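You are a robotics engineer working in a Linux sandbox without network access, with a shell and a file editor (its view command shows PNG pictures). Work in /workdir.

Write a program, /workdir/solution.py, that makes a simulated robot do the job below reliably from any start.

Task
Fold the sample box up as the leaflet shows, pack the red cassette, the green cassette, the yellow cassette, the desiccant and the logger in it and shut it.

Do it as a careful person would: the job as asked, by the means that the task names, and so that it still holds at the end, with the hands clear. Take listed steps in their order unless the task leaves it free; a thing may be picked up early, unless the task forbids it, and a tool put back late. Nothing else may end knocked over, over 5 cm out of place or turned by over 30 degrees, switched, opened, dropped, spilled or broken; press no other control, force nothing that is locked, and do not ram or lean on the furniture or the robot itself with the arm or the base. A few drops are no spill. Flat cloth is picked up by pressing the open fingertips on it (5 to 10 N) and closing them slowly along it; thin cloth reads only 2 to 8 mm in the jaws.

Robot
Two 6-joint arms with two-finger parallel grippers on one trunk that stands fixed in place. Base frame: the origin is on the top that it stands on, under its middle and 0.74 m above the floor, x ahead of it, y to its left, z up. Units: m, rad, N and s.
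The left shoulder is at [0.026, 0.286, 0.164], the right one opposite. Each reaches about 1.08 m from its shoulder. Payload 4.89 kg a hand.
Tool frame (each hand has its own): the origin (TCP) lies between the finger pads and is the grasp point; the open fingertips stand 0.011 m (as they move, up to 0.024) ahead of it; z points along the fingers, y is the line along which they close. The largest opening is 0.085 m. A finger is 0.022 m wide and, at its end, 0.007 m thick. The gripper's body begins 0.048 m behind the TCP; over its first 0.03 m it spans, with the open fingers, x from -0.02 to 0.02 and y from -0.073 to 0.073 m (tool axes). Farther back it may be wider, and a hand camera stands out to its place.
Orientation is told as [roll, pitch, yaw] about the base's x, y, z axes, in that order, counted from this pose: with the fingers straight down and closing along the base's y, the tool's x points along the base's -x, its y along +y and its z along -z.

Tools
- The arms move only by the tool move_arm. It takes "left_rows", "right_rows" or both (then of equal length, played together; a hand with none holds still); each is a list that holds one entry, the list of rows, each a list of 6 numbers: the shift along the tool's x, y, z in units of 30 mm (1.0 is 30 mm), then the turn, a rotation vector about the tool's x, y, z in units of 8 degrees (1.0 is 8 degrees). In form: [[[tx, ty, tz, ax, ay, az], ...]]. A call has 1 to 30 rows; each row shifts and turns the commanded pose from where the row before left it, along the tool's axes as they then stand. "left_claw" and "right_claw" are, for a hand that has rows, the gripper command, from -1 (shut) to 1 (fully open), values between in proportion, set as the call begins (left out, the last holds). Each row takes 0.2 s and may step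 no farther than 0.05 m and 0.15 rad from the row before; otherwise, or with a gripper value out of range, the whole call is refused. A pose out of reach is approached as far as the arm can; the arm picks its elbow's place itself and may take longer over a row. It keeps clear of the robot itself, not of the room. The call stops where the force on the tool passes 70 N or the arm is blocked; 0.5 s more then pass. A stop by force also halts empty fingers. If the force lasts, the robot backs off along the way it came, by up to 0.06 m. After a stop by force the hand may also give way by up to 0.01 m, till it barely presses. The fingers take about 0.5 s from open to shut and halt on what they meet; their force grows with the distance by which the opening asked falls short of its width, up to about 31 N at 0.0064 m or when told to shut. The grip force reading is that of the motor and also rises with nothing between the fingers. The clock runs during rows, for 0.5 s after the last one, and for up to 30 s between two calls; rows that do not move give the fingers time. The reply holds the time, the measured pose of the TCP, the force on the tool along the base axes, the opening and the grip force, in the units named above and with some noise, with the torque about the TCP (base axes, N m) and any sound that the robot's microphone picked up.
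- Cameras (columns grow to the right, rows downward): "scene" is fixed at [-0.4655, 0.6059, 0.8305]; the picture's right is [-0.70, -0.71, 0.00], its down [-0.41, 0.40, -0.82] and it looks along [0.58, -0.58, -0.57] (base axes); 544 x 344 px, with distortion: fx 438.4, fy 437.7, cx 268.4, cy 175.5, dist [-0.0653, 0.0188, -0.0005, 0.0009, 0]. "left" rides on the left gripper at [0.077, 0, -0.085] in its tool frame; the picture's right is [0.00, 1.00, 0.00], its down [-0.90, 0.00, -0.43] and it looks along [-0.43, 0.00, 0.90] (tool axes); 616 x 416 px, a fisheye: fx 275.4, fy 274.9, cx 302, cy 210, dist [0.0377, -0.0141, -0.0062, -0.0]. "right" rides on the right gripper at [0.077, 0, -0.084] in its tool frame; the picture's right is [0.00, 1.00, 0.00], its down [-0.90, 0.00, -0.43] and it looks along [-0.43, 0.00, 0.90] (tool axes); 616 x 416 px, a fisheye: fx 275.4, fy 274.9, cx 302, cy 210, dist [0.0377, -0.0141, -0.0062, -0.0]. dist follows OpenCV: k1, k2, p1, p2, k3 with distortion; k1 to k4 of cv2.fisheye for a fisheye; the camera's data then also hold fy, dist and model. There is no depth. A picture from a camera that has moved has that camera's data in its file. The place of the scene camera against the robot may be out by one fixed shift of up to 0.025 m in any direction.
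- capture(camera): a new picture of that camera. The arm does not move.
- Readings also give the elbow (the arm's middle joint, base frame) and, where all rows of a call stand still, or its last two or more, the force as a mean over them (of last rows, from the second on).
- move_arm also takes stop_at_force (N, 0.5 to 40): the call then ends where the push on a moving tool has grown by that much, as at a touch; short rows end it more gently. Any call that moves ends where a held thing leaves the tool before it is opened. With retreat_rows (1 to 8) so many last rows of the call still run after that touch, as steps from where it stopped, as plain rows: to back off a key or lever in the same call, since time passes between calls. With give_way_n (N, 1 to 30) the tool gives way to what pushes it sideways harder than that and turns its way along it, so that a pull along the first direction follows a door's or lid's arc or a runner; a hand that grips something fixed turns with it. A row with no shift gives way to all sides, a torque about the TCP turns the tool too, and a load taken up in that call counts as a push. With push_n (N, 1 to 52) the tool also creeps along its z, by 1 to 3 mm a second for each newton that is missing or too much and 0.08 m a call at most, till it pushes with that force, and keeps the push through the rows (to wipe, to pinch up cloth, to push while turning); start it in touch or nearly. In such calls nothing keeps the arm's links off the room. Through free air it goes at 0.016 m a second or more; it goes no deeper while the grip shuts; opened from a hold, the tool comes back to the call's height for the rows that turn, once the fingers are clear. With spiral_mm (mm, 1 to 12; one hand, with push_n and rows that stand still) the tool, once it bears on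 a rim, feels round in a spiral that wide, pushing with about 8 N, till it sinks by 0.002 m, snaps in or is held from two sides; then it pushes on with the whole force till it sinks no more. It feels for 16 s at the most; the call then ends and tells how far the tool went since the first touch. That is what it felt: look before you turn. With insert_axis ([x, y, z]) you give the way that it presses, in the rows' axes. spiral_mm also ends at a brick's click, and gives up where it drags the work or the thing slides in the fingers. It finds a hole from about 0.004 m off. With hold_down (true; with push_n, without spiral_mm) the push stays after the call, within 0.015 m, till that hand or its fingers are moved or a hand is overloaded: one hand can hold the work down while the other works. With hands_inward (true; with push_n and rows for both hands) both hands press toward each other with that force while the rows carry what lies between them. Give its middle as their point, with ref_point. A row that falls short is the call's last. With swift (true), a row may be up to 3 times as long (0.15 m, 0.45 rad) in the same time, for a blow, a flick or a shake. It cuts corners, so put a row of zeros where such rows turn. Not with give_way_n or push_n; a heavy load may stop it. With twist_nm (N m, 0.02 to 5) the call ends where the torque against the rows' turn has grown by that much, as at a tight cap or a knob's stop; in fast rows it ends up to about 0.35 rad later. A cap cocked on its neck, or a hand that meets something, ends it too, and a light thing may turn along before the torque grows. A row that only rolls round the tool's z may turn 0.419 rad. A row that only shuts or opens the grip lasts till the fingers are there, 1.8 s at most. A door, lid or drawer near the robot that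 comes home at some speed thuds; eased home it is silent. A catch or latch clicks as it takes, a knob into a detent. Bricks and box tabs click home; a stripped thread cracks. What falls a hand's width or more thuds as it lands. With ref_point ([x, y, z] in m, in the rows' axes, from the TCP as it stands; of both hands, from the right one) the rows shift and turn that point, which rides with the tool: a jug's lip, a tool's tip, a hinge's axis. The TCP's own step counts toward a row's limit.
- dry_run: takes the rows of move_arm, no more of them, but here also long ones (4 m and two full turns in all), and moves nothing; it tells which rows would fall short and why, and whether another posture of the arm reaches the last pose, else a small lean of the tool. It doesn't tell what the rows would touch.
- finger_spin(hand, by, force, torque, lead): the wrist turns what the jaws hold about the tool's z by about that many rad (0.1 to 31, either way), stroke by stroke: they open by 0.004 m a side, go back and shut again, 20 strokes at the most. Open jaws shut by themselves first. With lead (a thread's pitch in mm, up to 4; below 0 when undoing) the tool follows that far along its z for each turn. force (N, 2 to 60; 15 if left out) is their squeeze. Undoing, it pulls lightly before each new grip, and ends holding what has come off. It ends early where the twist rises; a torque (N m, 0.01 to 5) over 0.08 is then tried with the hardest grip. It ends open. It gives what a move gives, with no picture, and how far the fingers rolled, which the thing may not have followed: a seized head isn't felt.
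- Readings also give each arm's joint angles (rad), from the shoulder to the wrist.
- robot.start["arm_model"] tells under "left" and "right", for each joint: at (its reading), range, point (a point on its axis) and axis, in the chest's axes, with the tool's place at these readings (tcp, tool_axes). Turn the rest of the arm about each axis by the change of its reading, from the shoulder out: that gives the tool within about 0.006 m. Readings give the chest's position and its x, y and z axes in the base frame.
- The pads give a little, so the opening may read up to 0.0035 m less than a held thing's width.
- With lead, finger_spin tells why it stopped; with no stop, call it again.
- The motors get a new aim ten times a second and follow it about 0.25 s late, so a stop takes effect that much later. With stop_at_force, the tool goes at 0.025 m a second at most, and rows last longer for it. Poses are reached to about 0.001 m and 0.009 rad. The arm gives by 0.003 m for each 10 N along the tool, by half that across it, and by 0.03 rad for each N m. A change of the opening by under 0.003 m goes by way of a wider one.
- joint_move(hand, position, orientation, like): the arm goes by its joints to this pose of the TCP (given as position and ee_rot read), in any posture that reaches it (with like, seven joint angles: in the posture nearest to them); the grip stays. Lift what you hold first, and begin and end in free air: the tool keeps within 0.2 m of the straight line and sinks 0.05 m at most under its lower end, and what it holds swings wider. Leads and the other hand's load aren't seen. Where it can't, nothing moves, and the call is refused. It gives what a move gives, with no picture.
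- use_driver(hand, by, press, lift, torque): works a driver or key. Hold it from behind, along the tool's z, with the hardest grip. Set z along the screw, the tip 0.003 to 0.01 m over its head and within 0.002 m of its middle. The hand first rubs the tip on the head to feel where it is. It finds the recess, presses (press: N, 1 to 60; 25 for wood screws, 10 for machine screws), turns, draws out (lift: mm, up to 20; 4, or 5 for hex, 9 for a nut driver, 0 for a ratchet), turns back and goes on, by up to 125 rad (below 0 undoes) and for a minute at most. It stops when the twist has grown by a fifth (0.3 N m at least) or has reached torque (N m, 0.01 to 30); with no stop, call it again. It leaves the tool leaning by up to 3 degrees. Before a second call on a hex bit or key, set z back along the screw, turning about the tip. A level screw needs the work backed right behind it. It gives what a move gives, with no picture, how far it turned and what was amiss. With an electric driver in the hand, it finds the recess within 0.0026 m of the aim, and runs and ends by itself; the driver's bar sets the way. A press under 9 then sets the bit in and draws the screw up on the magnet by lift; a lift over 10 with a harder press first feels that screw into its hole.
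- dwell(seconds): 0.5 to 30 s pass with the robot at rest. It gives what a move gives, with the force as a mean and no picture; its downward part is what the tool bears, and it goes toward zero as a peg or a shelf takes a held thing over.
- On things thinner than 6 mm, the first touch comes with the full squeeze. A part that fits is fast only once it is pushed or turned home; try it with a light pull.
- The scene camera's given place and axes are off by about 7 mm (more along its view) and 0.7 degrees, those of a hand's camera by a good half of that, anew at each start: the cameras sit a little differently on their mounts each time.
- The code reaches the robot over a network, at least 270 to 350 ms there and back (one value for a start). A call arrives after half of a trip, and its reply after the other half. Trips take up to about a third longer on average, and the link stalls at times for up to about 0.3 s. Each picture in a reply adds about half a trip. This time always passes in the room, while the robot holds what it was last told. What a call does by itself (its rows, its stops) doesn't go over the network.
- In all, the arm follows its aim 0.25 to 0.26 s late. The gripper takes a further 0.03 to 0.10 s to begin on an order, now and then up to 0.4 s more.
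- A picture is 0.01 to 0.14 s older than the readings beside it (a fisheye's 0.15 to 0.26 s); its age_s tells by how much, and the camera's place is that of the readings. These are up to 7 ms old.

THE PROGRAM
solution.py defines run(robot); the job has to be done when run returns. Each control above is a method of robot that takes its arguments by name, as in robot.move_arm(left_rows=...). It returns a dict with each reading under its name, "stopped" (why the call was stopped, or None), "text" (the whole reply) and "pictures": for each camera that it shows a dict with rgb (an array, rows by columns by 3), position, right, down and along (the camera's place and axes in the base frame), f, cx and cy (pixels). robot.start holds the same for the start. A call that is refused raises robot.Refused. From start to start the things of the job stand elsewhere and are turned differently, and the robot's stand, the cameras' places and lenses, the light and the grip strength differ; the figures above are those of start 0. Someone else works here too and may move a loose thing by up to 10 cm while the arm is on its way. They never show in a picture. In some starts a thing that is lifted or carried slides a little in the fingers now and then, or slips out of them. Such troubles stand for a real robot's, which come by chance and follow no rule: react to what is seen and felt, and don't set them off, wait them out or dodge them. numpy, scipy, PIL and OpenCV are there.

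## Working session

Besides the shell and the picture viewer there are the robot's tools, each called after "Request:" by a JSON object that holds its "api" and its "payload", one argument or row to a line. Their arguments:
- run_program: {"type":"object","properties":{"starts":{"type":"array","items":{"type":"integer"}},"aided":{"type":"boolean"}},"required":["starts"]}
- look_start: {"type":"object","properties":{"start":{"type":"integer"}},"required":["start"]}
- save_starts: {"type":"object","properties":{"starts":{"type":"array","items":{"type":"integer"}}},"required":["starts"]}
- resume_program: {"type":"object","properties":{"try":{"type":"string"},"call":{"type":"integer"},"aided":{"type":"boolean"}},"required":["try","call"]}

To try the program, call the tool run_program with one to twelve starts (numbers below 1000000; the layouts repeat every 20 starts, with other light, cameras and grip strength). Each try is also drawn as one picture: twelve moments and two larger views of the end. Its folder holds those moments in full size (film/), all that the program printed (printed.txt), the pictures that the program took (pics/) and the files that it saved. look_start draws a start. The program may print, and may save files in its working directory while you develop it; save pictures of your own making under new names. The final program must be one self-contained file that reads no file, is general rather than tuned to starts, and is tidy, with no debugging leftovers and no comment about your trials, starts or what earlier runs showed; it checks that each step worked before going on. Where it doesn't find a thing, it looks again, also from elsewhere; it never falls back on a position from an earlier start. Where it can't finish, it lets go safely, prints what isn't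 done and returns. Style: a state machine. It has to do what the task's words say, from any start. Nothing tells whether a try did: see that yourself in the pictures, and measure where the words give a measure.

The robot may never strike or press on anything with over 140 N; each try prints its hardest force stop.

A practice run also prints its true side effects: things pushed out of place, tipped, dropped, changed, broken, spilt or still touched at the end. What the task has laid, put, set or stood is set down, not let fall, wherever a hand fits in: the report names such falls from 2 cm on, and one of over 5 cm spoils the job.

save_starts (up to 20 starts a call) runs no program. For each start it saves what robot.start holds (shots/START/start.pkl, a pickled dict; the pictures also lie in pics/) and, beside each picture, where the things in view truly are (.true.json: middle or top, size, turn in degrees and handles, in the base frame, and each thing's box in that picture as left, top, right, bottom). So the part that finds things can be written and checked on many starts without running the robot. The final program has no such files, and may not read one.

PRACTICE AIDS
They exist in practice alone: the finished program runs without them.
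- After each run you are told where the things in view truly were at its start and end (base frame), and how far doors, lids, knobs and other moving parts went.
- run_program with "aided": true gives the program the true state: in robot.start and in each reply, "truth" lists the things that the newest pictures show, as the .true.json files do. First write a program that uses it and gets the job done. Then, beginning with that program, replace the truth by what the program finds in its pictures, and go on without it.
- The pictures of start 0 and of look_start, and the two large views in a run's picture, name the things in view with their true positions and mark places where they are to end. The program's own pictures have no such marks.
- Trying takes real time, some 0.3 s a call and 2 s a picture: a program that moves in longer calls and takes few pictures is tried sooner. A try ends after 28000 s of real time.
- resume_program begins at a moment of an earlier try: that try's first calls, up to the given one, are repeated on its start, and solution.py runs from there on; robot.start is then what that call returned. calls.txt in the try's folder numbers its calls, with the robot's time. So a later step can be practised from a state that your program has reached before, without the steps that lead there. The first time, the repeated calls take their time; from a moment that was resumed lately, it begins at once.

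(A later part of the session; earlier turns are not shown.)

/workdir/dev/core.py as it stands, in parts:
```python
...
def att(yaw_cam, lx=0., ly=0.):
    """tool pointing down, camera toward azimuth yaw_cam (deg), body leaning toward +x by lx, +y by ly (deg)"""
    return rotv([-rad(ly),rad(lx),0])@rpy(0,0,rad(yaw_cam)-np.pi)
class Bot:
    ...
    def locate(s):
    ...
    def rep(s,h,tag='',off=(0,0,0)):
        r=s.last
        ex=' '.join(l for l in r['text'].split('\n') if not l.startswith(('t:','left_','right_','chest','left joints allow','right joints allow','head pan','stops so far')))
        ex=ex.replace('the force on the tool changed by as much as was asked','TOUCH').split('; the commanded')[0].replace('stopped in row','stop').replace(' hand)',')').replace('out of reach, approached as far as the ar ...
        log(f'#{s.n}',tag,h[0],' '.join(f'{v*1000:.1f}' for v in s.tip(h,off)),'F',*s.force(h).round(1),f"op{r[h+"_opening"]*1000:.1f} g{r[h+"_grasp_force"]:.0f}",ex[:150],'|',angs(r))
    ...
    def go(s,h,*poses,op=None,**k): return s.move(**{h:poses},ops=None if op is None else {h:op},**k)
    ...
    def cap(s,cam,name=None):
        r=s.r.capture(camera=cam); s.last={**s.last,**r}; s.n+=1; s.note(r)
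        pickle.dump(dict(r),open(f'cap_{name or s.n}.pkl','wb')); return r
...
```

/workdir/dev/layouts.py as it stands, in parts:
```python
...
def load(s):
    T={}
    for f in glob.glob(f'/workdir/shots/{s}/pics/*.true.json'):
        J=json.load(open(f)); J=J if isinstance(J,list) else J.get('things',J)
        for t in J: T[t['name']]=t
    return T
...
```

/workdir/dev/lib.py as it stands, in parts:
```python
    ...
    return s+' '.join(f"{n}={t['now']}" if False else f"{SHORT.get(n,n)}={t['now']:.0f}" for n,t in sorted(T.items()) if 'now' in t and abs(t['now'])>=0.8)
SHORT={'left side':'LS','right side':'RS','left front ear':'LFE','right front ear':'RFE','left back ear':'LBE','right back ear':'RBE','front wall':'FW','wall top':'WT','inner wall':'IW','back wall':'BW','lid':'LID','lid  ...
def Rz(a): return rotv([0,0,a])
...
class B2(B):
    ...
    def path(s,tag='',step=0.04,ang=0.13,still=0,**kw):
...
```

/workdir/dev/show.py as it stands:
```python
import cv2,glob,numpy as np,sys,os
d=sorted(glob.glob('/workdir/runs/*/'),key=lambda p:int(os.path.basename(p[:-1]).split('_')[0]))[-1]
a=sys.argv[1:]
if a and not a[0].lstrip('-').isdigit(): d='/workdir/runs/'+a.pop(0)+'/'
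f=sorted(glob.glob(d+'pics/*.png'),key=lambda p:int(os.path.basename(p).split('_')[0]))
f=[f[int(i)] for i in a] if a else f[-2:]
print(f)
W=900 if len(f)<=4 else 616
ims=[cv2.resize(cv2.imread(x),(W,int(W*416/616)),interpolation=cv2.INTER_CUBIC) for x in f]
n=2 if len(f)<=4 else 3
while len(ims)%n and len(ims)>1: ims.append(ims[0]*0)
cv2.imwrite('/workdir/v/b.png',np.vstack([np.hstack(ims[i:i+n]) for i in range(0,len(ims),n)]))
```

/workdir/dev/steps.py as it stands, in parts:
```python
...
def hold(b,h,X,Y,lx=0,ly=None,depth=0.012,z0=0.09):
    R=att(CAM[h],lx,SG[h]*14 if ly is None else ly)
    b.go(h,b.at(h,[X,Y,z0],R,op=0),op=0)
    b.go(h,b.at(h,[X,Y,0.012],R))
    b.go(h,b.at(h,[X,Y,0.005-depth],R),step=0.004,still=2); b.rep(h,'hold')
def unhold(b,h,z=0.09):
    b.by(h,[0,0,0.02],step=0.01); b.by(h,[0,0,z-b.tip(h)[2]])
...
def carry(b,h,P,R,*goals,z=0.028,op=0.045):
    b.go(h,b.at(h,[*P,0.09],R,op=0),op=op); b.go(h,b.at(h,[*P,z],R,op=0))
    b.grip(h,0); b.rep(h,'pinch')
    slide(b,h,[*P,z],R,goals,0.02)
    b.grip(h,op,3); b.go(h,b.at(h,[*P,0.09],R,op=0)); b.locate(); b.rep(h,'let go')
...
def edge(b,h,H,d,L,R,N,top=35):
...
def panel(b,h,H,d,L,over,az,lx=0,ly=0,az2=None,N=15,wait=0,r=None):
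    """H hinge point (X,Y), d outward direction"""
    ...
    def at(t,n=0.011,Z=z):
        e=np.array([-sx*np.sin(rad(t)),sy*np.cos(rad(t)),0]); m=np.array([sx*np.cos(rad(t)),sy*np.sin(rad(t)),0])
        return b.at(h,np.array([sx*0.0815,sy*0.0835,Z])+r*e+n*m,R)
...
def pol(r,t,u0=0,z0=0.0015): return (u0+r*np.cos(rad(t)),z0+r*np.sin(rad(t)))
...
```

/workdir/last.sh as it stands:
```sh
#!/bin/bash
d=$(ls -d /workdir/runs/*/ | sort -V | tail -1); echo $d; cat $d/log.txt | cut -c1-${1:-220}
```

View /workdir/v/b.png

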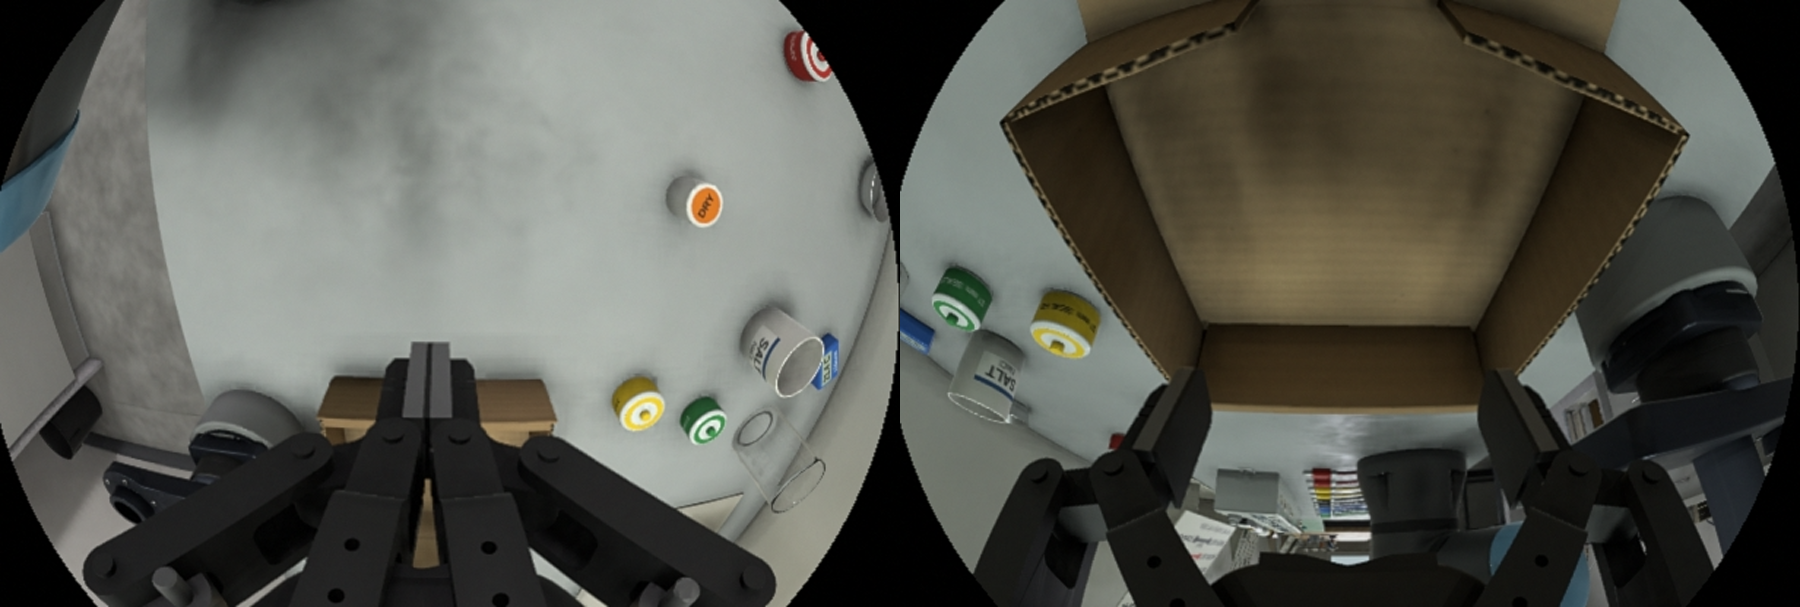

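```bash
cd /workdir; python - <<'E'
import sys; sys.path.insert(0,'dev')
from layouts import *
for s in range(20):
    T=load(s); t=T['leaflet']; a=np.radians(t['yaw']); R=np.array([[np.cos(a),-np.sin(a)],[np.sin(a),np.cos(a)]])
    Q=np.array([(-1,-1),(1,-1),(1,1),(-1,1)])*np.array(t['size'][:2])/2@R.T+t['centre'][:2]
    Q=Q[np.argsort(Q[:,0])[:2]]; Q=Q[np.argsort(-Q[:,1])]
    b=T.get('sample box',{'centre':[0,0],'yaw':0})
    f=lambda n:'%4d,%4d'%tuple(np.array(T[n]['centre'][:2])*1000) if n in T else '    ?    '
    print('%2d'%s,'box',f('sample box'),'%3d'%(b['yaw']%360-180),'leaf',(Q*1000).round().astype(int).ravel(),'salt',f('salt pot'),'|',*[n[0]+f(n) for n in ('red cassette','green cassette','yellow cassette','desiccant','logger')])
print(T['leaflet'])
E
python dev/layouts.py
```

```text
 0 box  178,-197  -7 leaf [ 355 -135  370 -555] salt  409, 115 | r 149,  48 g 262, 117 y 533,  96 d 209,  38 l 324, 231
 1 box  104,-228   2 leaf [ 302 -233  287 -653] salt  409,  65 | r 287,  42 g 532, 114 y 540,  29 d 445, 213 l 331, 227
 2 box  162, -84   0 leaf [ 406  -47  428 -467] salt  459, 215 | r 579, 252 g 603, 170 y 258, 168 d 336,-142 l 449, 303
 3 box   64,-205  25 leaf [ 383 -133  324 -549] salt  409,  65 | r 364, 279 g 541,  96 y 270, -67 d 362, 210 l  95,  57
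 4 box   66,-204 -45 leaf [ 284  -64  335 -481] salt  359, 165 | r 115, 130 g 396, 325 y 235,  53 d 243, -73 l 203, 183
 5 box   81,-169  12 leaf [ 330 -138  286 -556] salt  409, 165 | r 284, -10 g 214, 284 y 249, 138 d 325, 304 l 456, 255
 6 box  204,-178  -1 leaf [ 393 -150  437 -568] salt  459, 115 | r 380, -75 g 573, 102 y 341,  34 d 226, 145 l 345, 146
 7 box  178,-228  -7 leaf [ 396 -164  330 -579] salt  459, 115 | r 364, 276 g 198,  90 y 156, 221 d 427,-124 l 539,  94
 8 box  102,-197 -33 leaf [ 299 -155  358 -571] salt  409, 115 | r 184,  78 g 499, -80 y 249,  35 d 344,  53 l 217, 262
 9 box  145,-220 -31 leaf [ 369  -79  318 -496] salt  459, 115 | r 350, 124 g 596,  92 y 147, 195 d 315,  53 l 482, 265
10 box  200,-250  -3 leaf [ 358  -75  358 -495] salt  459, 115 | r 479, 240 g 296, 186 y 265, -22 d 304, 110 l 556, 135
11 box  149,-244  17 leaf [ 380 -131  387 -551] salt  459, 115 | r 440, 359 g 416,  28 y 335,  54 d 335, 224 l 575,  84
12 box   93,-239 -14 leaf [ 300 -144  271 -563] salt  409,  65 | r 380, 258 g 509,  63 y 325, -23 d 545, -55 l 345, 158
13 box  191,-213  -6 leaf [ 433  -41  310 -443] salt  459, 165 | r 397,  74 g 227, 189 y 384, 243 d 606,  63 l 358, 156
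14 box  154,-231 -13 leaf [ 362 -190  362 -610] salt  459, 115 | r 355,  98 g 491, -96 y 412, 221 d 361, -88 l 247,  71
15 box  165,-211 -35 leaf [ 408 -141  415 -561] salt  459, 115 | r 573, 120 g 350, 283 y 349, 184 d 243, 109 l 160,  85
16 box  100,-197 -34 leaf [ 378  -59  371 -479] salt  409, 165 | r 424, 288 g 330,  47 y 323, -29 d 241, 223 l 245,   0
17 box  202,-196  12 leaf [ 354 -115  398 -533] salt  459, 165 | r 285, 248 g 381,  25 y 100, 103 d 611, -10 l 587, 164
18 box  177,-224 -24 leaf [ 352  -85  388 -504] salt  459, 115 | r 383,  92 g 599,  77 y 246,  77 d 365, 222 l 460, 248
19 box  143,-179 -35 leaf [ 325  -41  369 -459] salt  459, 215 | r 552, 275 g 208, 334 y 267, 227 d 404,  43 l  93, 110
{'name': 'leaflet', 'centre': [0.443, -0.24, 0.133], 'size': [0.42, 0.193, 0.265], 'yaw': -84.0, 'tilt': 0, 'foot_top_z': [0.0, 0.265], 'box': [-14, 45, 83, 194]}
```

View /workdir/v/a.png

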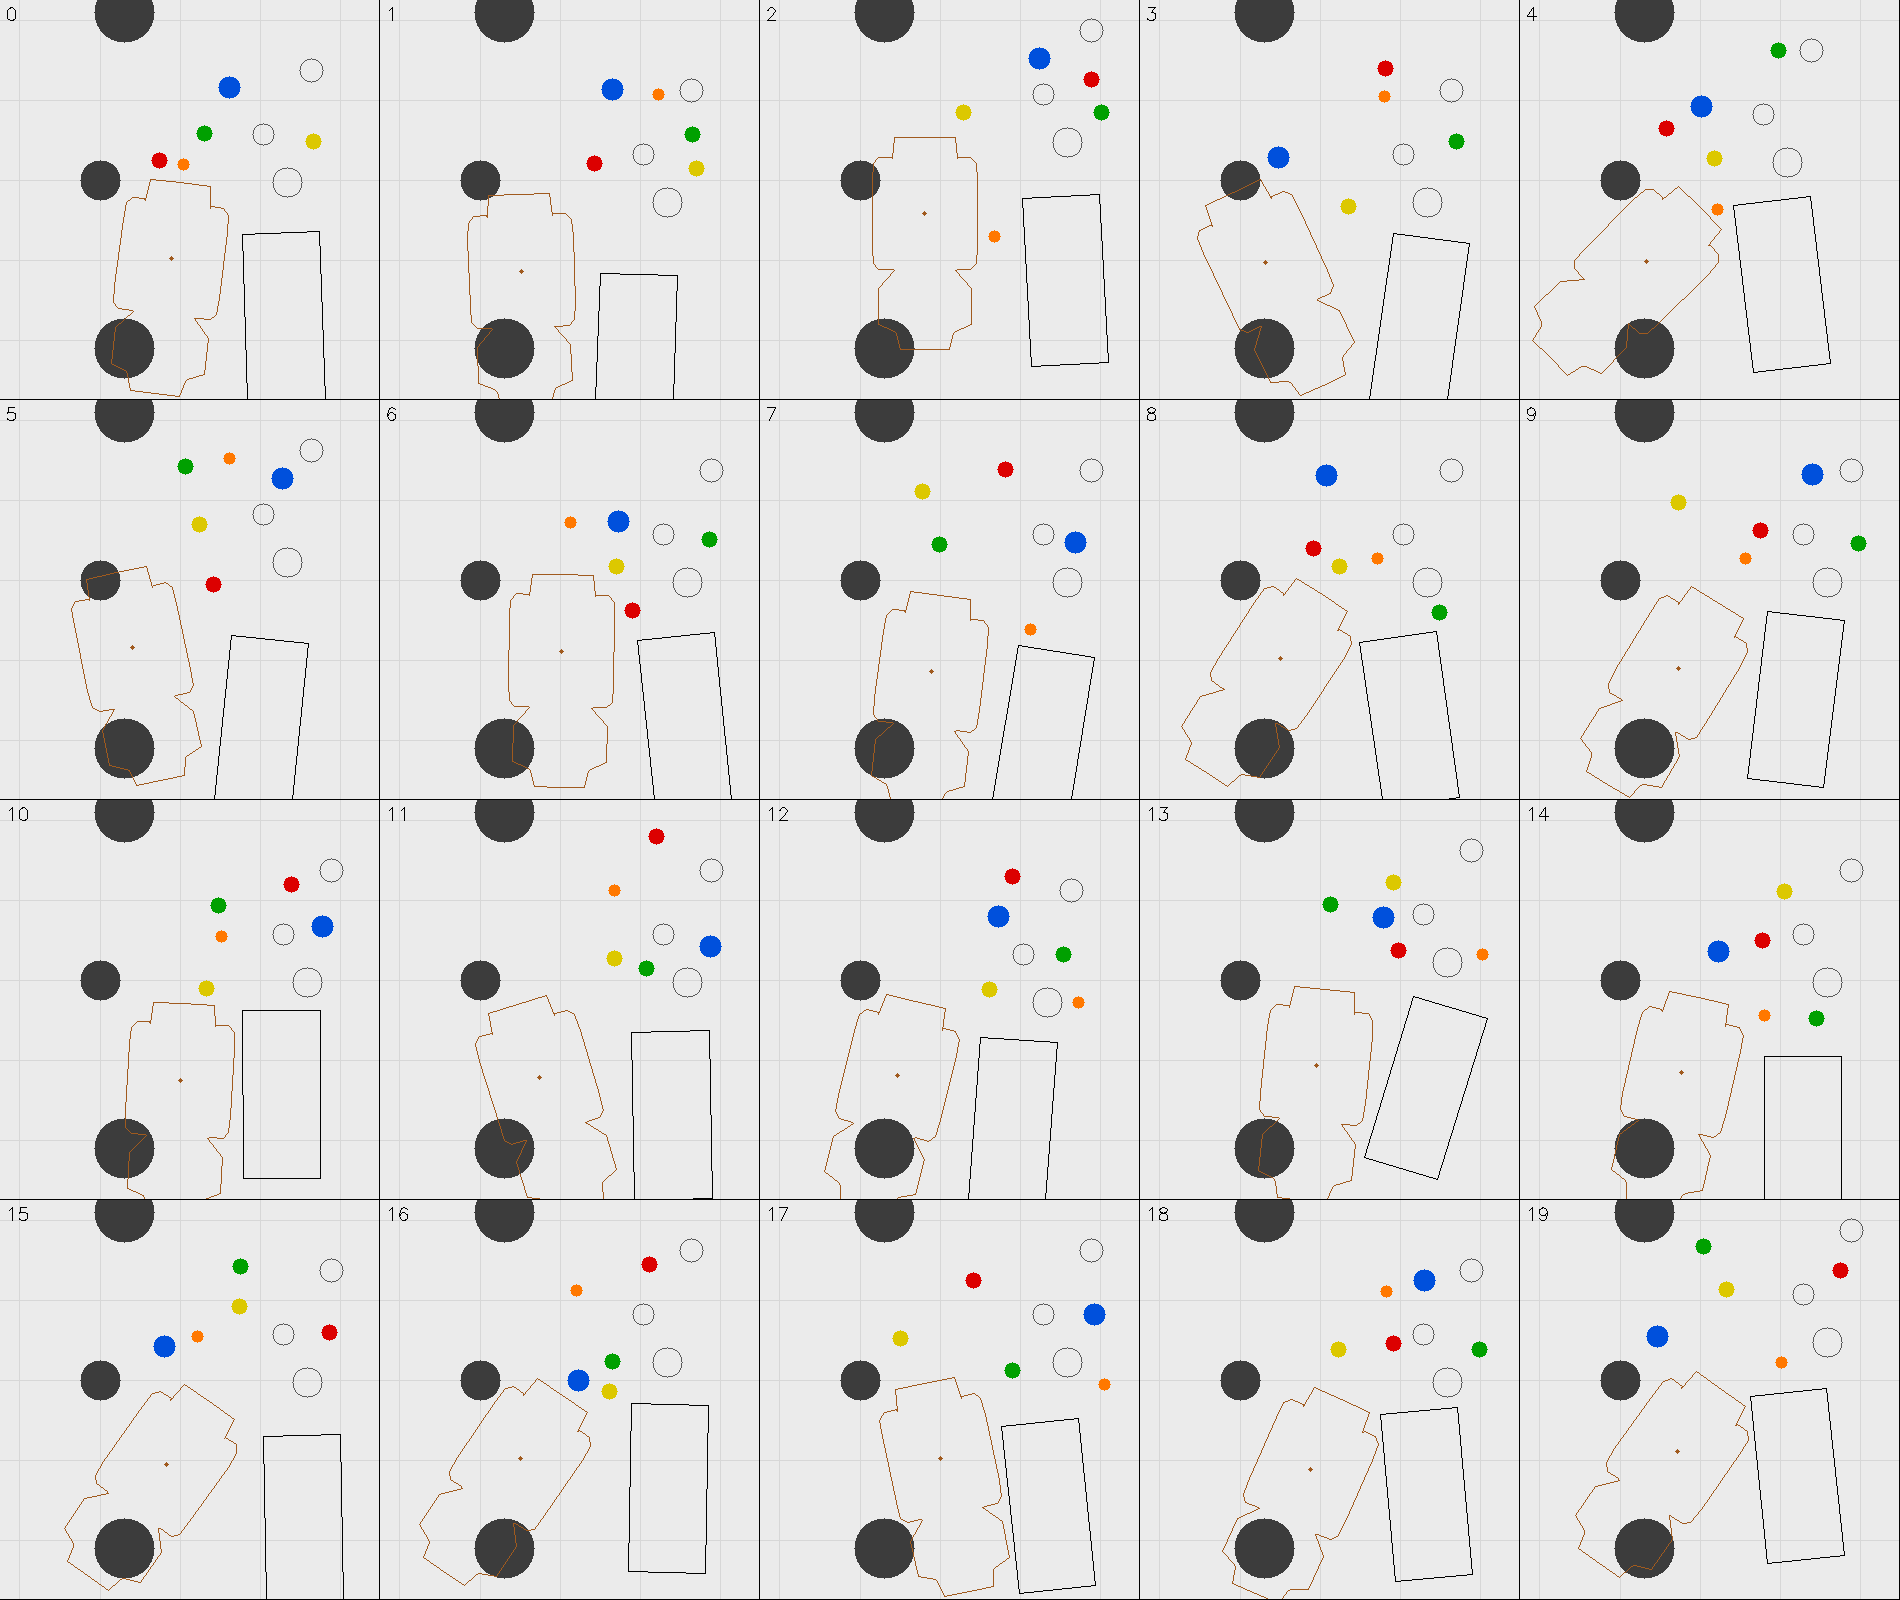

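```bash
cd /workdir; tail -3 runs/038_start11/calls.txt; cat > solution.py <<'E'
import sys; sys.path.insert(0,'/workdir/dev')
from steps import *
def run(robot):
    b=Bot(robot); b.op={'left':0.0,'right':0.085}; b.cap('right'); b.locate(); b.rep('left')
    b.go('right',(np.array([0.2,-0.15,0.22]),att(-90)),op=0); b.cap('right'); b.locate()
    carry(b,'left',(0.0815,0.0),att(90),(0.165,0.11,0),(0.138,0.11,0))
    b.go('left',(np.array([0.27,0.0,0.2]),att(150)),op=0)
    b.go('right',(np.array([0.15,-0.13,0.2]),att(-90)),op=0); b.cap('right'); b.locate()
    hold(b,'right',-0.04,-0.232,lx=-6,ly=0); b.cap('left'); b.locate()
    panel(b,'left',(0.077,-0.228),(1,0),0.04,165,180,0,10,90,wait=5)
    unhold(b,'right',0.12)
    b.go('right',b.at('right',[-0.14,-0.232,0.12],att(-180))); b.cap('left'); b.locate()
    hold(b,'left',0.035,-0.228,lx=8); b.locate()
    panel(b,'right',(-0.077,-0.232),(-1,0),0.04,165,-180,0,-4,wait=5)
    unhold(b,'left'); b.go('right',b.at('right',[-0.04,-0.26,0.2],att(-90))); b.cap('left'); b.cap('right'); b.locate(); b.rep('left')
E
```

```text
135 258.0 s move_arm
136 259.8 s move_arm
137 260.0 s capture
```

Request:
{"api": "resume_program", "payload": {
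  "try": "038_start11",
  "call": 136,
  "aided": true
}}

```text
start 11: the program ran to its end; ended at 353 s after 46 calls; force stops 0; side effects: none; picture: runs/039_start11/film.png
truly, at the start (base frame, m): sample box middle [0.149, -0.244, 0.002], turned -163.0 degrees; red cassette middle [0.44, 0.359, 0.016], turned -123.0 degrees; sample box inside top [0.149, -0.246, 0.003], turned -163.0 degrees; green cassette middle [0.416, 0.028, 0.016], turned -44.0 degrees; yellow cassette middle [0.335, 0.054, 0.016], turned -41.0 degrees; desiccant middle [0.335, 0.224, 0.015], turned 68.0 degrees; logger middle [0.575, 0.084, 0.01], turned 126.0 degrees; leaflet middle [0.48, -0.339, 0.133], turned -89.0 degrees; salt pot middle [0.459, 0.115, 0.03], turned -79.0 degrees; weighing dish middle [0.579, 0.275, 0.012], turned -95.0 degrees; spare beaker middle [0.518, -0.005, 0.048], turned -93.0 degrees; sample box left back ear middle [0.283, -0.32, 0.002], turned to 0.0 degrees (shut 90.0, open 0.0); sample box left side middle [0.251, -0.213, 0.002], turned to 0.0 degrees (shut 90.0, open 0.0); sample box left lid wing middle [0.306, -0.428, 0.002], turned to 0.0 degrees (shut 90.0, open 0.0); sample box left front ear middle [0.218, -0.106, 0.002], turned to -0.0 degrees (shut 90.0, open 0.0); sample box back wall middle [0.182, -0.351, 0.002], turned to -0.0 degrees (shut 90.0, open 0.0)
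truly, at the end (base frame, m): sample box middle [0.14, 0.109, 0.002], turned -180.0 degrees; sample box inside top [0.14, 0.107, 0.003], turned -180.0 degrees; green cassette middle [0.416, 0.028, 0.016], turned -44.0 degrees; yellow cassette middle [0.335, 0.054, 0.016], turned -41.0 degrees; desiccant middle [0.335, 0.224, 0.015], turned 68.0 degrees; logger middle [0.575, 0.084, 0.01], turned 126.0 degrees; sample box left lid wing middle [0.221, -0.113, 0.021], turned to 80.9 degrees (shut 90.0, open 0.0); sample box lid middle [0.141, -0.11, 0.002], turned to 0.0 degrees (shut 90.0, open 0.0); sample box right lid wing middle [0.065, -0.113, 0.021], turned to 92.1 degrees (shut 90.0, open 0.0); sample box lid flap middle [0.141, -0.212, 0.002], turned to 0.3 degrees (shut 90.0, open 0.0); sample box back wall middle [0.141, -0.003, 0.002], turned to -0.0 degrees (shut 90.0, open 0.0); sample box left back ear middle [0.194, 0.022, 0.026], turned to 82.8 degrees (shut 90.0, open 0.0); sample box right back ear middle [0.088, 0.022, 0.026], turned to 83.7 degrees (shut 90.0, open 0.0); sample box left side middle [0.222, 0.109, 0.027], turned to 90.1 degrees (shut 90.0, open 0.0); sample box right side middle [0.059, 0.108, 0.027], turned to 91.3 degrees (shut 90.0, open 0.0); sample box wall top middle [0.14, 0.192, 0.051], turned to 92.8 degrees (shut 90.0, open 0.0)
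truly, parts that move: sample box left back ear turns from 90 (shut) to 0 (open) degrees: 0 at the start, 0 to 83.8 on the way, 82.8 at the end; sample box left side turns from 90 (shut) to 0 (open) degrees: 0 at the start, 0 to 91.3 on the way, 90.1 at the end; sample box left lid wing turns from 90 (shut) to 0 (open) degrees: 0 at the start, 0 to 138.1 on the way, 80.9 at the end; sample box left front ear turns from 90 (shut) to 0 (open) degrees: -0 at the start, -0 to 90 on the way, 89.6 at the end; sample box back wall turns from 90 (shut) to 0 (open) degrees: -0 at the start, -0.1 to 0.2 on the way, -0 at the end; sample box right back ear turns from 90 (shut) to 0 (open) degrees: 84.7 at the start, 83.7 to 84.8 on the way, 83.7 at the end; sample box wall top turns from 90 (shut) to 0 (open) degrees: 76 at the start, 76 to 94 on the way, 92.8 at the end; sample box inner wall turns from 90 (shut) to 0 (open) degrees: 103 at the start, 86.3 to 103 on the way, 86.3 at the end
```

```bash
cd /workdir; ./last.sh 200; python dev/show.py
```

```text
/workdir/runs/039_start11/
#1  l -0.6 199.3 148.7 F -0.0 -0.4 -0.7 op0.1 g30 taken | B(167,-16,1) FW=90 IW=86 LBE=83 LFE=90 LS=91 RBE=84 RFE=90 RS=92 WT=93
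#6 pinch l 80.7 -0.2 28.8 F 0.0 0.2 0.7 op2.7 g33  | B(166,-16,0) FW=90 IW=86 LBE=83 LFE=90 LS=90 RBE=84 RS=92 WT=93
#7 slid l 82.2 -0.1 29.3 F -0.3 0.3 1.6 op2.7 g34  | B(139,110,0) FW=90 IW=86 LBE=83 LFE=90 LS=90 RBE=84 RS=92 WT=93
#9 let go l 81.7 0.4 92.6 F 0.2 0.0 -0.7 op44.8 g0  | B(139,110,0) FW=90 IW=86 LBE=83 LFE=90 LS=90 RBE=84 RS=92 WT=93
#15 hold r -41.3 -230.6 2.1 F -4.0 -5.1 30.9 op0.1 g29  | B(139,110,0) LBE=83 LS=90 RBE=84 RS=92
#20 edge l 118.5 -227.5 -0.8 F 16.5 0.5 0.3 op0.3 g29  | B(139,110,0) LBE=83 LS=90 RBE=84 RS=92
#21 arc l 109.2 -227.6 25.4 F 14.1 2.0 4.3 op0.3 g29  | B(139,110,0) LBE=83 LW=39 LS=90 RBE=84 RS=92
#22 rel l 125.2 -228.3 3.0 F -0.3 0.0 0.2 op0.3 g32  | B(139,110,0) LBE=83 LW=15 LS=90 RBE=84 RS=92
#23 over l 53.3 -228.7 20.2 F 11.7 3.8 20.5 op0.3 g31  | B(138,110,0) LBE=83 LW=138 LS=90 RBE=84 RS=91
#25 done l 97.6 -227.7 91.1 F -0.0 -0.4 0.1 op0.3 g32  | B(138,110,0) LBE=83 LW=81 LS=90 RBE=84 RS=91
#32 hold l 35.3 -228.1 4.4 F -3.6 5.8 28.0 op0.3 g29  | B(139,109,0) LBE=83 LW=81 LS=90 RBE=84 RS=91
#36 edge r -117.5 -230.8 -1.0 F -16.3 -1.1 10.2 op0.1 g29  | B(141,109,0) LBE=83 LW=81 LS=90 RBE=84 RS=91
#37 arc r -109.3 -232.7 21.7 F -15.3 -0.8 2.5 op0.1 g29  | B(141,108,0) LBE=83 LW=81 LS=90 RBE=84 RW=32 RS=91
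#38 rel r -125.2 -230.6 1.7 F -0.4 0.2 0.1 op0.1 g32  | B(141,108,0) LBE=83 LW=81 LS=90 RBE=84 RW=11 RS=91
#39 over r -50.5 -232.0 11.6 F -1.5 1.1 5.4 op0.1 g29  | B(143,107,0) LBE=83 LW=81 LS=90 RBE=84 RW=156 RS=91
#41 done r -97.6 -233.2 88.4 F 0.0 0.0 0.4 op0.1 g32  | B(143,107,0) LBE=83 LW=81 LS=90 RBE=84 RW=92 RS=91
#46  l 32.2 -229.5 88.8 F 0.7 0.3 -0.3 op0.3 g32 taken | B(140,109,0) LBE=83 LW=81 LS=90 RBE=84 RW=92 RS=91
['/workdir/runs/039_start11/pics/224_left.png', '/workdir/runs/039_start11/pics/225_right.png']
```

```bash
cd /workdir; tail -3 runs/039_start11/calls.txt; cat > solution.py <<'E'
import sys; sys.path.insert(0,'/workdir/dev')
from steps import *
def run(robot):
    b=Bot(robot); b.op={'left':0.0,'right':0.0}; b.cap('right'); b.locate(); b.rep('left')
    carry(b,'left',(0.0815,0.0),att(90),(0.17,0.11,0),(0.175,0.18,0))
    hold(b,'left',0,-0.165,lx=4,ly=10); b.cap('right'); b.locate()
    panel(b,'right',(0,-0.30),(0,-1),0.04,165,-90,5,0,wait=5)
    unhold(b,'left',0.12); b.cap('right'); b.locate()
    b.go('left',b.at('left',[0.035,0.03,0.12],att(0,12)))
    R=att(0,12); b.go('left',b.at('left',[0.035,0.03,0.012],R)); b.go('left',b.at('left',[0.035,0.03,-0.005],R),step=0.004,still=2); b.rep('left','hold')
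    b.cap('scene');b.cap('left');b.cap('right'); b.rep('left')
E
```

```text
180 352.3 s move_arm
181 352.6 s capture
182 353.0 s capture
```

Request:
{"api": "resume_program", "payload": {
  "try": "039_start11",
  "call": 180,
  "aided": true
}}

```text
start 11: the program ran to its end; ended at 406 s after 29 calls; force stops 0; side effects: sample box is still touched; picture: runs/040_start11/film.png
truly, at the start (base frame, m): sample box middle [0.149, -0.244, 0.002], turned -163.0 degrees; red cassette middle [0.44, 0.359, 0.016], turned -123.0 degrees; sample box inside top [0.149, -0.246, 0.003], turned -163.0 degrees; green cassette middle [0.416, 0.028, 0.016], turned -44.0 degrees; yellow cassette middle [0.335, 0.054, 0.016], turned -41.0 degrees; desiccant middle [0.335, 0.224, 0.015], turned 68.0 degrees; logger middle [0.575, 0.084, 0.01], turned 126.0 degrees; leaflet middle [0.48, -0.339, 0.133], turned -89.0 degrees; salt pot middle [0.459, 0.115, 0.03], turned -79.0 degrees; weighing dish middle [0.579, 0.275, 0.012], turned -95.0 degrees; spare beaker middle [0.518, -0.005, 0.048], turned -93.0 degrees; sample box left back ear middle [0.283, -0.32, 0.002], turned to 0.0 degrees (shut 90.0, open 0.0); sample box left side middle [0.251, -0.213, 0.002], turned to 0.0 degrees (shut 90.0, open 0.0); sample box left lid wing middle [0.306, -0.428, 0.002], turned to 0.0 degrees (shut 90.0, open 0.0); sample box left front ear middle [0.218, -0.106, 0.002], turned to -0.0 degrees (shut 90.0, open 0.0); sample box back wall middle [0.182, -0.351, 0.002], turned to -0.0 degrees (shut 90.0, open 0.0)
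truly, at the end (base frame, m): sample box middle [0.179, 0.176, 0.002], turned 179.0 degrees; sample box inside top [0.179, 0.174, 0.003], turned 179.0 degrees; green cassette middle [0.416, 0.028, 0.016], turned -44.0 degrees; yellow cassette middle [0.335, 0.054, 0.016], turned -41.0 degrees; desiccant middle [0.335, 0.224, 0.015], turned 68.0 degrees; logger middle [0.575, 0.084, 0.01], turned 126.0 degrees; sample box left side middle [0.261, 0.175, 0.027], turned to 90.1 degrees (shut 90.0, open 0.0); sample box inner wall middle [0.18, 0.255, 0.027], turned to 86.5 degrees (shut 90.0, open 0.0); sample box front wall middle [0.18, 0.263, 0.027], turned to 89.4 degrees (shut 90.0, open 0.0); sample box wall top middle [0.18, 0.259, 0.051], turned to 92.7 degrees (shut 90.0, open 0.0); sample box lid flap middle [0.177, -0.122, 0.022], turned to 93.8 degrees (shut 90.0, open 0.0); sample box left back ear middle [0.232, 0.089, 0.026], turned to 82.7 degrees (shut 90.0, open 0.0); sample box right side middle [0.098, 0.176, 0.027], turned to 91.2 degrees (shut 90.0, open 0.0); sample box back wall middle [0.178, 0.064, 0.002], turned to 0.1 degrees (shut 90.0, open 0.0); sample box right back ear middle [0.125, 0.09, 0.026], turned to 83.7 degrees (shut 90.0, open 0.0); sample box lid middle [0.177, -0.043, 0.002], turned to -0.1 degrees (shut 90.0, open 0.0)
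truly, parts that move: sample box left back ear turns from 90 (shut) to 0 (open) degrees: 0 at the start, 0 to 82.8 on the way, 82.7 at the end; sample box left side turns from 90 (shut) to 0 (open) degrees: 0 at the start, 0 to 91.3 on the way, 90.1 at the end; sample box left lid wing turns from 90 (shut) to 0 (open) degrees: 0 at the start, 0 to 138.1 on the way, 80.8 at the end; sample box left front ear turns from 90 (shut) to 0 (open) degrees: -0 at the start, -0 to -0 on the way, -0 at the end; sample box back wall turns from 90 (shut) to 0 (open) degrees: -0 at the start, -0.2 to 0.2 on the way, 0.1 at the end; sample box wall top turns from 90 (shut) to 0 (open) degrees: 92.9 at the start, 92.7 to 92.9 on the way, 92.7 at the end; sample box right side turns from 90 (shut) to 0 (open) degrees: 91.5 at the start, 91.2 to 91.5 on the way, 91.2 at the end; sample box inner wall turns from 90 (shut) to 0 (open) degrees: 86.3 at the start, 86.3 to 86.5 on the way, 86.5 at the end
```

```bash
cd /workdir; ./last.sh 200; python dev/show.py -3 -2 -1;  tail -4 runs/040_start11/calls.txt
```

```text
/workdir/runs/040_start11/
#1  l 32.1 -229.3 88.9 F -0.0 -0.4 -0.7 op0.1 g31 taken | B(140,109,0) LBE=83 LW=81 LS=90 RBE=84 RW=92 RS=91
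#4 pinch l 82.8 2.4 28.9 F -0.3 -0.3 -0.5 op2.8 g34  | B(142,109,0) FW=89 IW=86 LBE=83 LS=90 RBE=84 RW=92 RS=91 WT=93
#5 slid l 83.3 2.5 30.5 F 0.0 0.8 0.2 op2.8 g34  | B(177,175,0) FW=89 IW=86 LBE=83 LS=90 RBE=84 RS=91 WT=93
#7 let go l 81.1 6.7 93.2 F -0.5 0.4 0.5 op44.6 g0  | B(177,175,0) FW=89 IW=86 LBE=83 LS=90 RBE=84 RW=92 RS=91 WT=93
#10 hold l 1.5 -162.7 3.8 F -6.8 3.9 27.1 op0.2 g28  | B(177,175,0) LBE=83 LW=81 LS=90 RBE=84 RW=92 RS=91
#15 edge r 1.5 -341.2 -0.6 F 3.2 -13.1 5.6 op0.1 g28  | B(177,175,0) IW=86 LW=81 LS=90 RBE=84 RW=92 RS=91
#16 arc r 0.4 -332.5 24.6 F -1.7 -11.6 4.9 op0.1 g29  | B(178,176,0) IW=86 LW=81 LS=90 FLAP=37 RBE=84 RW=92 RS=91
#17 rel r 0.3 -349.6 3.8 F -0.2 0.2 -0.3 op0.1 g31  | B(178,176,0) IW=86 LW=81 LS=90 FLAP=13 RBE=84 RW=92 RS=91
#18 over r 1.4 -273.3 11.2 F 0.1 -1.1 2.6 op0.1 g31  | B(179,177,0) IW=86 LW=81 LS=90 FLAP=159 RBE=84 RW=92 RS=91
#20 done r 0.4 -323.3 90.1 F -0.2 0.5 0.7 op0.1 g31  | B(179,176,-1) IW=86 LW=81 LS=90 FLAP=94 RBE=84 RW=92 RS=91
#26 hold l 38.4 32.4 4.3 F -8.2 3.1 31.1 op0.2 g28  | B(179,176,-1) FW=89 IW=86 LBE=83 LS=90 FLAP=94 RBE=84 RS=91 WT=93
#29  l 38.4 32.4 4.3 F -8.2 3.1 31.1 op0.2 g28 taken | B(179,176,-1) FW=89 IW=86 LBE=83 LS=90 FLAP=94 RBE=84 RS=91 WT=93
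['/workdir/runs/040_start11/pics/254_scene.png', '/workdir/runs/040_start11/pics/255_left.png', '/workdir/runs/040_start11/pics/256_right.png']
206 404.2 s move_arm
207 404.4 s capture
208 404.9 s capture
209 405.3 s capture
```

View /workdir/v/b.png

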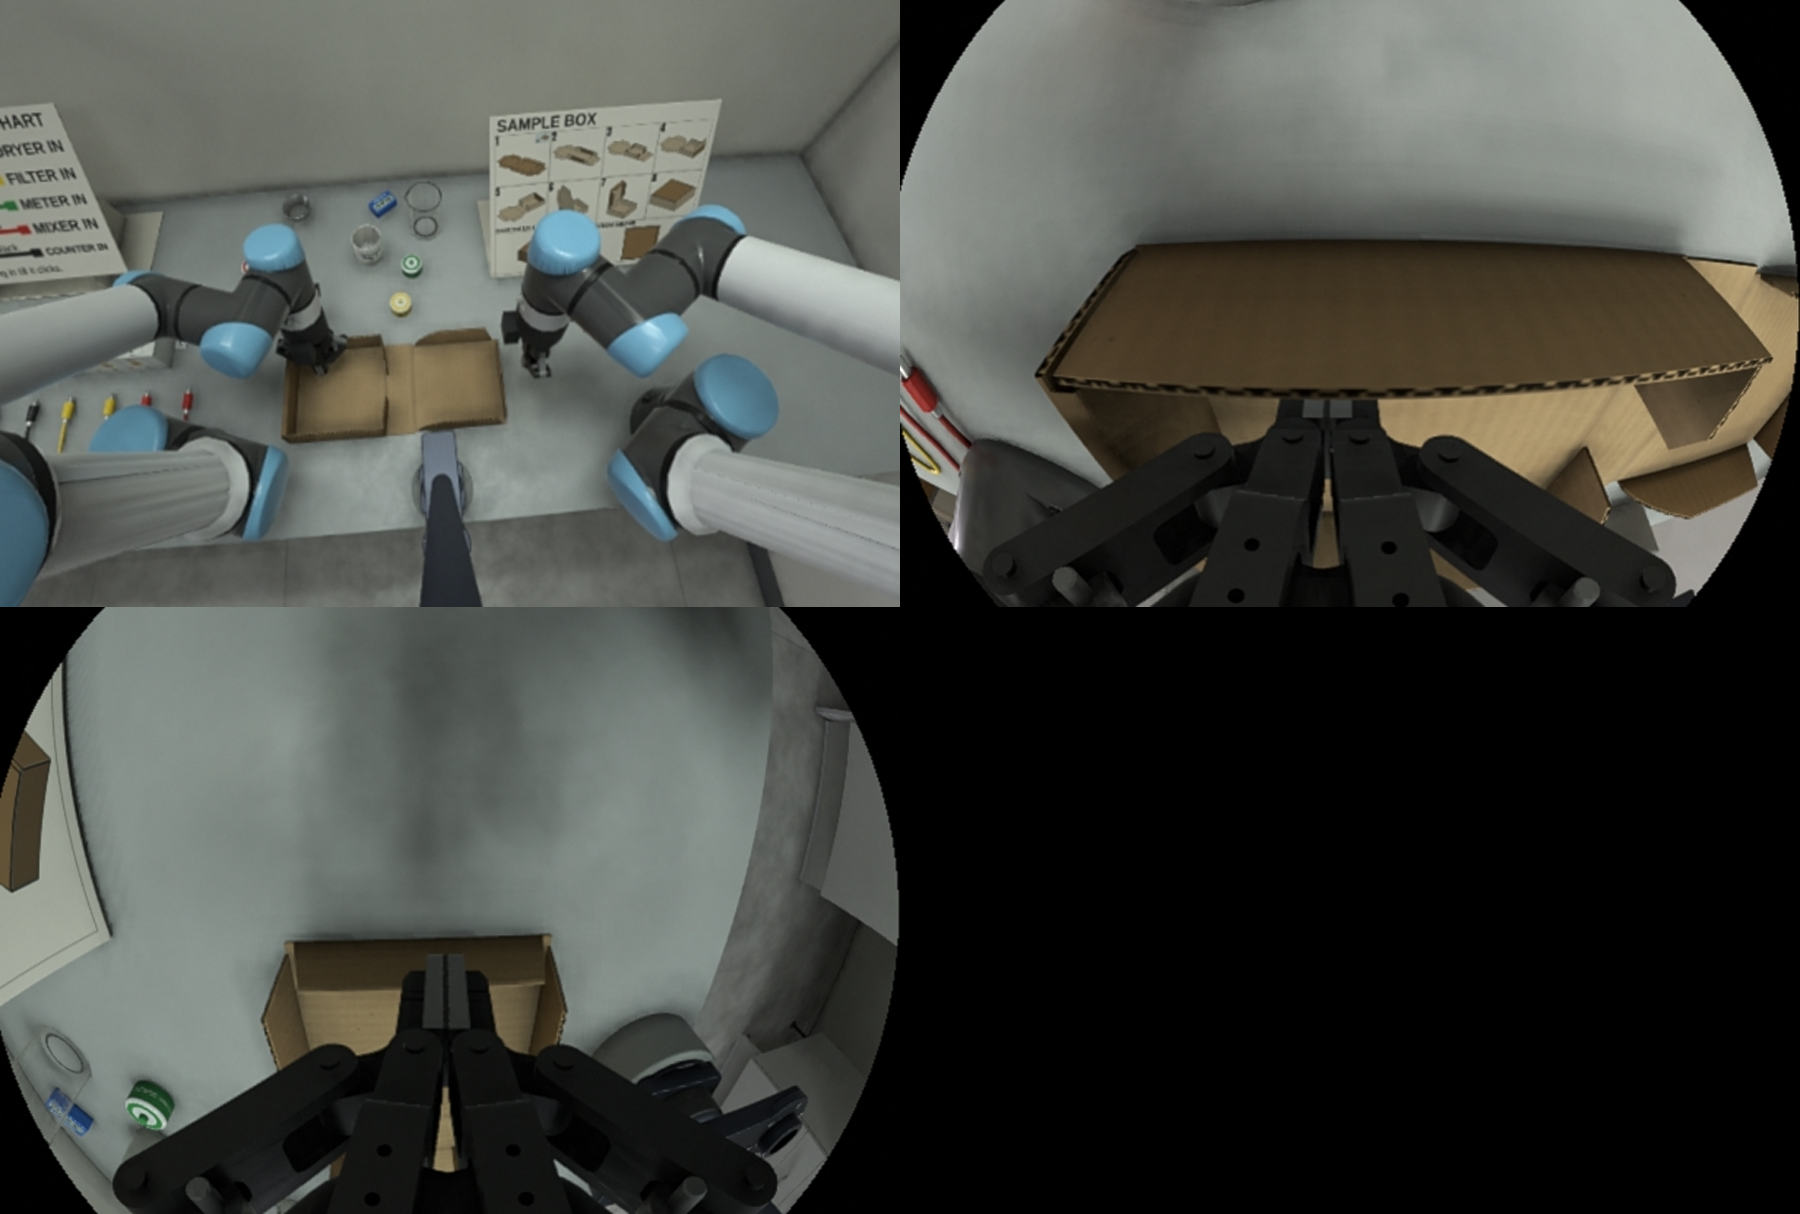

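```bash
cd /workdir; cat > solution.py <<'E'
import sys; sys.path.insert(0,'/workdir/dev')
from steps import *
def run(robot):
    b=Bot(robot); b.op={'left':0.0,'right':0.0}; b.cap('right'); b.cap('scene'); b.locate(); b.rep('left')
    h='right'; R=att(-90,5); L=0.215
    at,rep=edge(b,h,(0,-0.0865),(0,-1),L,R,9,top=30)
    for r,t in ((0.21,35),(0.205,42),(0.2,50),(0.195,60),(0.19,70),(0.185,80),(0.18,90),(0.18,100)):
        b.go(h,at(*pol(r,t)),step=0.012); rep(f'up{t}')
    b.cap('scene')
    b.go(h,at(0.02,0.2),at(0.12,0.25),step=0.02); rep('back'); b.cap('scene'); b.cap('right'); rep('')
E
```

```text
(no output)
```

Request:
{"api": "resume_program", "payload": {
  "try": "040_start11",
  "call": 206,
  "aided": true
}}

```text
start 11: the program ran to its end; ended at 430 s after 19 calls; force stops 0; side effects: sample box is still touched; picture: runs/041_start11/film.png
truly, at the start (base frame, m): sample box middle [0.149, -0.244, 0.002], turned -163.0 degrees; red cassette middle [0.44, 0.359, 0.016], turned -123.0 degrees; sample box inside top [0.149, -0.246, 0.003], turned -163.0 degrees; green cassette middle [0.416, 0.028, 0.016], turned -44.0 degrees; yellow cassette middle [0.335, 0.054, 0.016], turned -41.0 degrees; desiccant middle [0.335, 0.224, 0.015], turned 68.0 degrees; logger middle [0.575, 0.084, 0.01], turned 126.0 degrees; leaflet middle [0.48, -0.339, 0.133], turned -89.0 degrees; salt pot middle [0.459, 0.115, 0.03], turned -79.0 degrees; weighing dish middle [0.579, 0.275, 0.012], turned -95.0 degrees; spare beaker middle [0.518, -0.005, 0.048], turned -93.0 degrees; sample box left back ear middle [0.283, -0.32, 0.002], turned to 0.0 degrees (shut 90.0, open 0.0); sample box left side middle [0.251, -0.213, 0.002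], turned to 0.0 degrees (shut 90.0, open 0.0); sample box left lid wing middle [0.306, -0.428, 0.002], turned to 0.0 degrees (shut 90.0, open 0.0); sample box left front ear middle [0.218, -0.106, 0.002], turned to -0.0 degrees (shut 90.0, open 0.0); sample box back wall middle [0.182, -0.351, 0.002], turned to -0.0 degrees (shut 90.0, open 0.0)
truly, at the end (base frame, m): sample box middle [0.181, 0.176, 0.002], turned 179.0 degrees; sample box inside top [0.181, 0.174, 0.003], turned 179.0 degrees; green cassette middle [0.416, 0.028, 0.016], turned -44.0 degrees; yellow cassette middle [0.335, 0.054, 0.016], turned -41.0 degrees; desiccant middle [0.335, 0.224, 0.015], turned 68.0 degrees; logger middle [0.575, 0.084, 0.01], turned 126.0 degrees; sample box left side middle [0.262, 0.175, 0.027], turned to 90.0 degrees (shut 90.0, open 0.0); sample box inner wall middle [0.182, 0.256, 0.027], turned to 86.5 degrees (shut 90.0, open 0.0); sample box wall top middle [0.182, 0.259, 0.051], turned to 92.6 degrees (shut 90.0, open 0.0); sample box left back ear middle [0.233, 0.088, 0.026], turned to 82.7 degrees (shut 90.0, open 0.0); sample box right side middle [0.099, 0.177, 0.027], turned to 90.5 degrees (shut 90.0, open 0.0); sample box back wall middle [0.179, 0.064, 0.002], turned to 0.8 degrees (shut 90.0, open 0.0); sample box right back ear middle [0.126, 0.091, 0.026], turned to 84.2 degrees (shut 90.0, open 0.0); sample box lid flap middle [0.177, -0.111, 0.064], turned to 93.6 degrees (shut 90.0, open 0.0); sample box right lid wing middle [0.101, -0.037, 0.043], turned to 92.0 degrees (shut 90.0, open 0.0); sample box left lid wing middle [0.258, -0.039, 0.043], turned to 80.8 degrees (shut 90.0, open 0.0)
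truly, parts that move: sample box left back ear turns from 90 (shut) to 0 (open) degrees: 0 at the start, 0 to 82.8 on the way, 82.7 at the end; sample box left side turns from 90 (shut) to 0 (open) degrees: 0 at the start, 0 to 90.2 on the way, 90 at the end; sample box left lid wing turns from 90 (shut) to 0 (open) degrees: 0 at the start, 0 to 80.9 on the way, 80.8 at the end; sample box left front ear turns from 90 (shut) to 0 (open) degrees: -0 at the start, -0 to -0 on the way, -0 at the end; sample box back wall turns from 90 (shut) to 0 (open) degrees: -0 at the start, -0.2 to 19.6 on the way, 0.8 at the end; sample box lid turns from 90 (shut) to 0 (open) degrees: 0 at the start, -0.1 to 56.8 on the way, 14.4 at the end; sample box right lid wing turns from 90 (shut) to 0 (open) degrees: 92.1 at the start, 92 to 92.1 on the way, 92 at the end; sample box lid flap turns from 90 (shut) to 0 (open) degrees: 0.3 at the start, -0 to 159.3 on the way, 93.6 at the end
```

```bash
cd /workdir; sed -i "s/'lid flap':'FLAP'/'lid flap':'FLAP'/" dev/lib.py; ./last.sh 200 | sed 's/ \(FW\|IW\|LS\|RS\|WT\|LFE\|RFE\)=[0-9]*//g'; python dev/show.py -3 -2;  tail -4 runs/041_start11/calls.txt
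```

```text
/workdir/runs/041_start11/
#2  l 38.0 32.5 4.3 F -8.5 2.6 30.5 op0.3 g29 taken | B(179,176,-1) LBE=83 FLAP=94 RBE=84 RW=92
#6 edge r 1.1 -301.2 -0.9 F -1.3 -13.0 9.3 op0.1 g29  | B(180,176,-1) LBE=83 LW=81 FLAP=95 RW=92
#7 arc r 0.4 -270.2 105.9 F -0.4 -1.8 0.7 op0.1 g29  | B(180,176,-1) BW=18 LBE=83 LW=81 LID=16 FLAP=96 RW=92
#8 up35 r -0.4 -258.9 121.7 F 0.0 -1.6 0.6 op0.1 g29  | B(180,176,-1) BW=20 LBE=83 LW=81 LID=20 FLAP=96 RW=92
#9 up42 r 0.1 -238.3 138.4 F -0.9 -3.4 2.3 op0.1 g29  | B(180,176,-1) BW=14 LBE=83 LW=81 LID=36 FLAP=94 RW=92
#10 up50 r 0.2 -214.4 154.7 F 0.2 -1.7 0.8 op0.1 g29  | B(180,176,-1) BW=14 LBE=83 LW=81 LID=47 FLAP=94 RW=92
#11 up60 r -0.2 -182.5 170.0 F 0.2 -1.1 0.2 op0.1 g28  | B(180,176,-1) BW=16 LBE=83 LW=81 LID=57 FLAP=94 RW=92
#12 up70 r 1.6 -150.1 181.0 F 0.6 -0.7 1.4 op0.1 g31  | B(180,176,-1) BW=1 LBE=83 LID=14 FLAP=94 RBE=84 RW=92
#13 up80 r 0.1 -117.2 183.2 F 0.7 0.3 -0.2 op0.1 g31  | B(180,176,-1) BW=1 LBE=83 LW=81 LID=14 RBE=84 RW=92
#14 up90 r 0.6 -85.1 180.8 F 0.6 0.0 0.3 op0.1 g32  | B(180,176,-1) BW=1 LBE=83 LW=81 LID=14 RBE=84 RW=92
#15 up100 r -0.8 -54.4 178.7 F -0.6 -0.4 -0.2 op0.1 g32  | B(180,176,-1) BW=1 LBE=83 LW=81 LID=14 RBE=84 RW=92
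#17 back r -0.3 -204.6 249.5 F -0.5 0.3 -0.5 op0.1 g31  | B(181,176,-1) BW=1 LBE=83 LW=81 FLAP=94 RBE=84 RW=92
#19  r -0.3 -204.6 249.5 F -0.5 0.3 -0.5 op0.1 g31 taken | B(181,176,-1) BW=1 LBE=83 LW=81 FLAP=94 RBE=84 RW=92
['/workdir/runs/041_start11/pics/271_scene.png', '/workdir/runs/041_start11/pics/273_scene.png']
222 425.9 s capture
223 428.6 s move_arm
224 428.9 s capture
225 429.3 s capture
```

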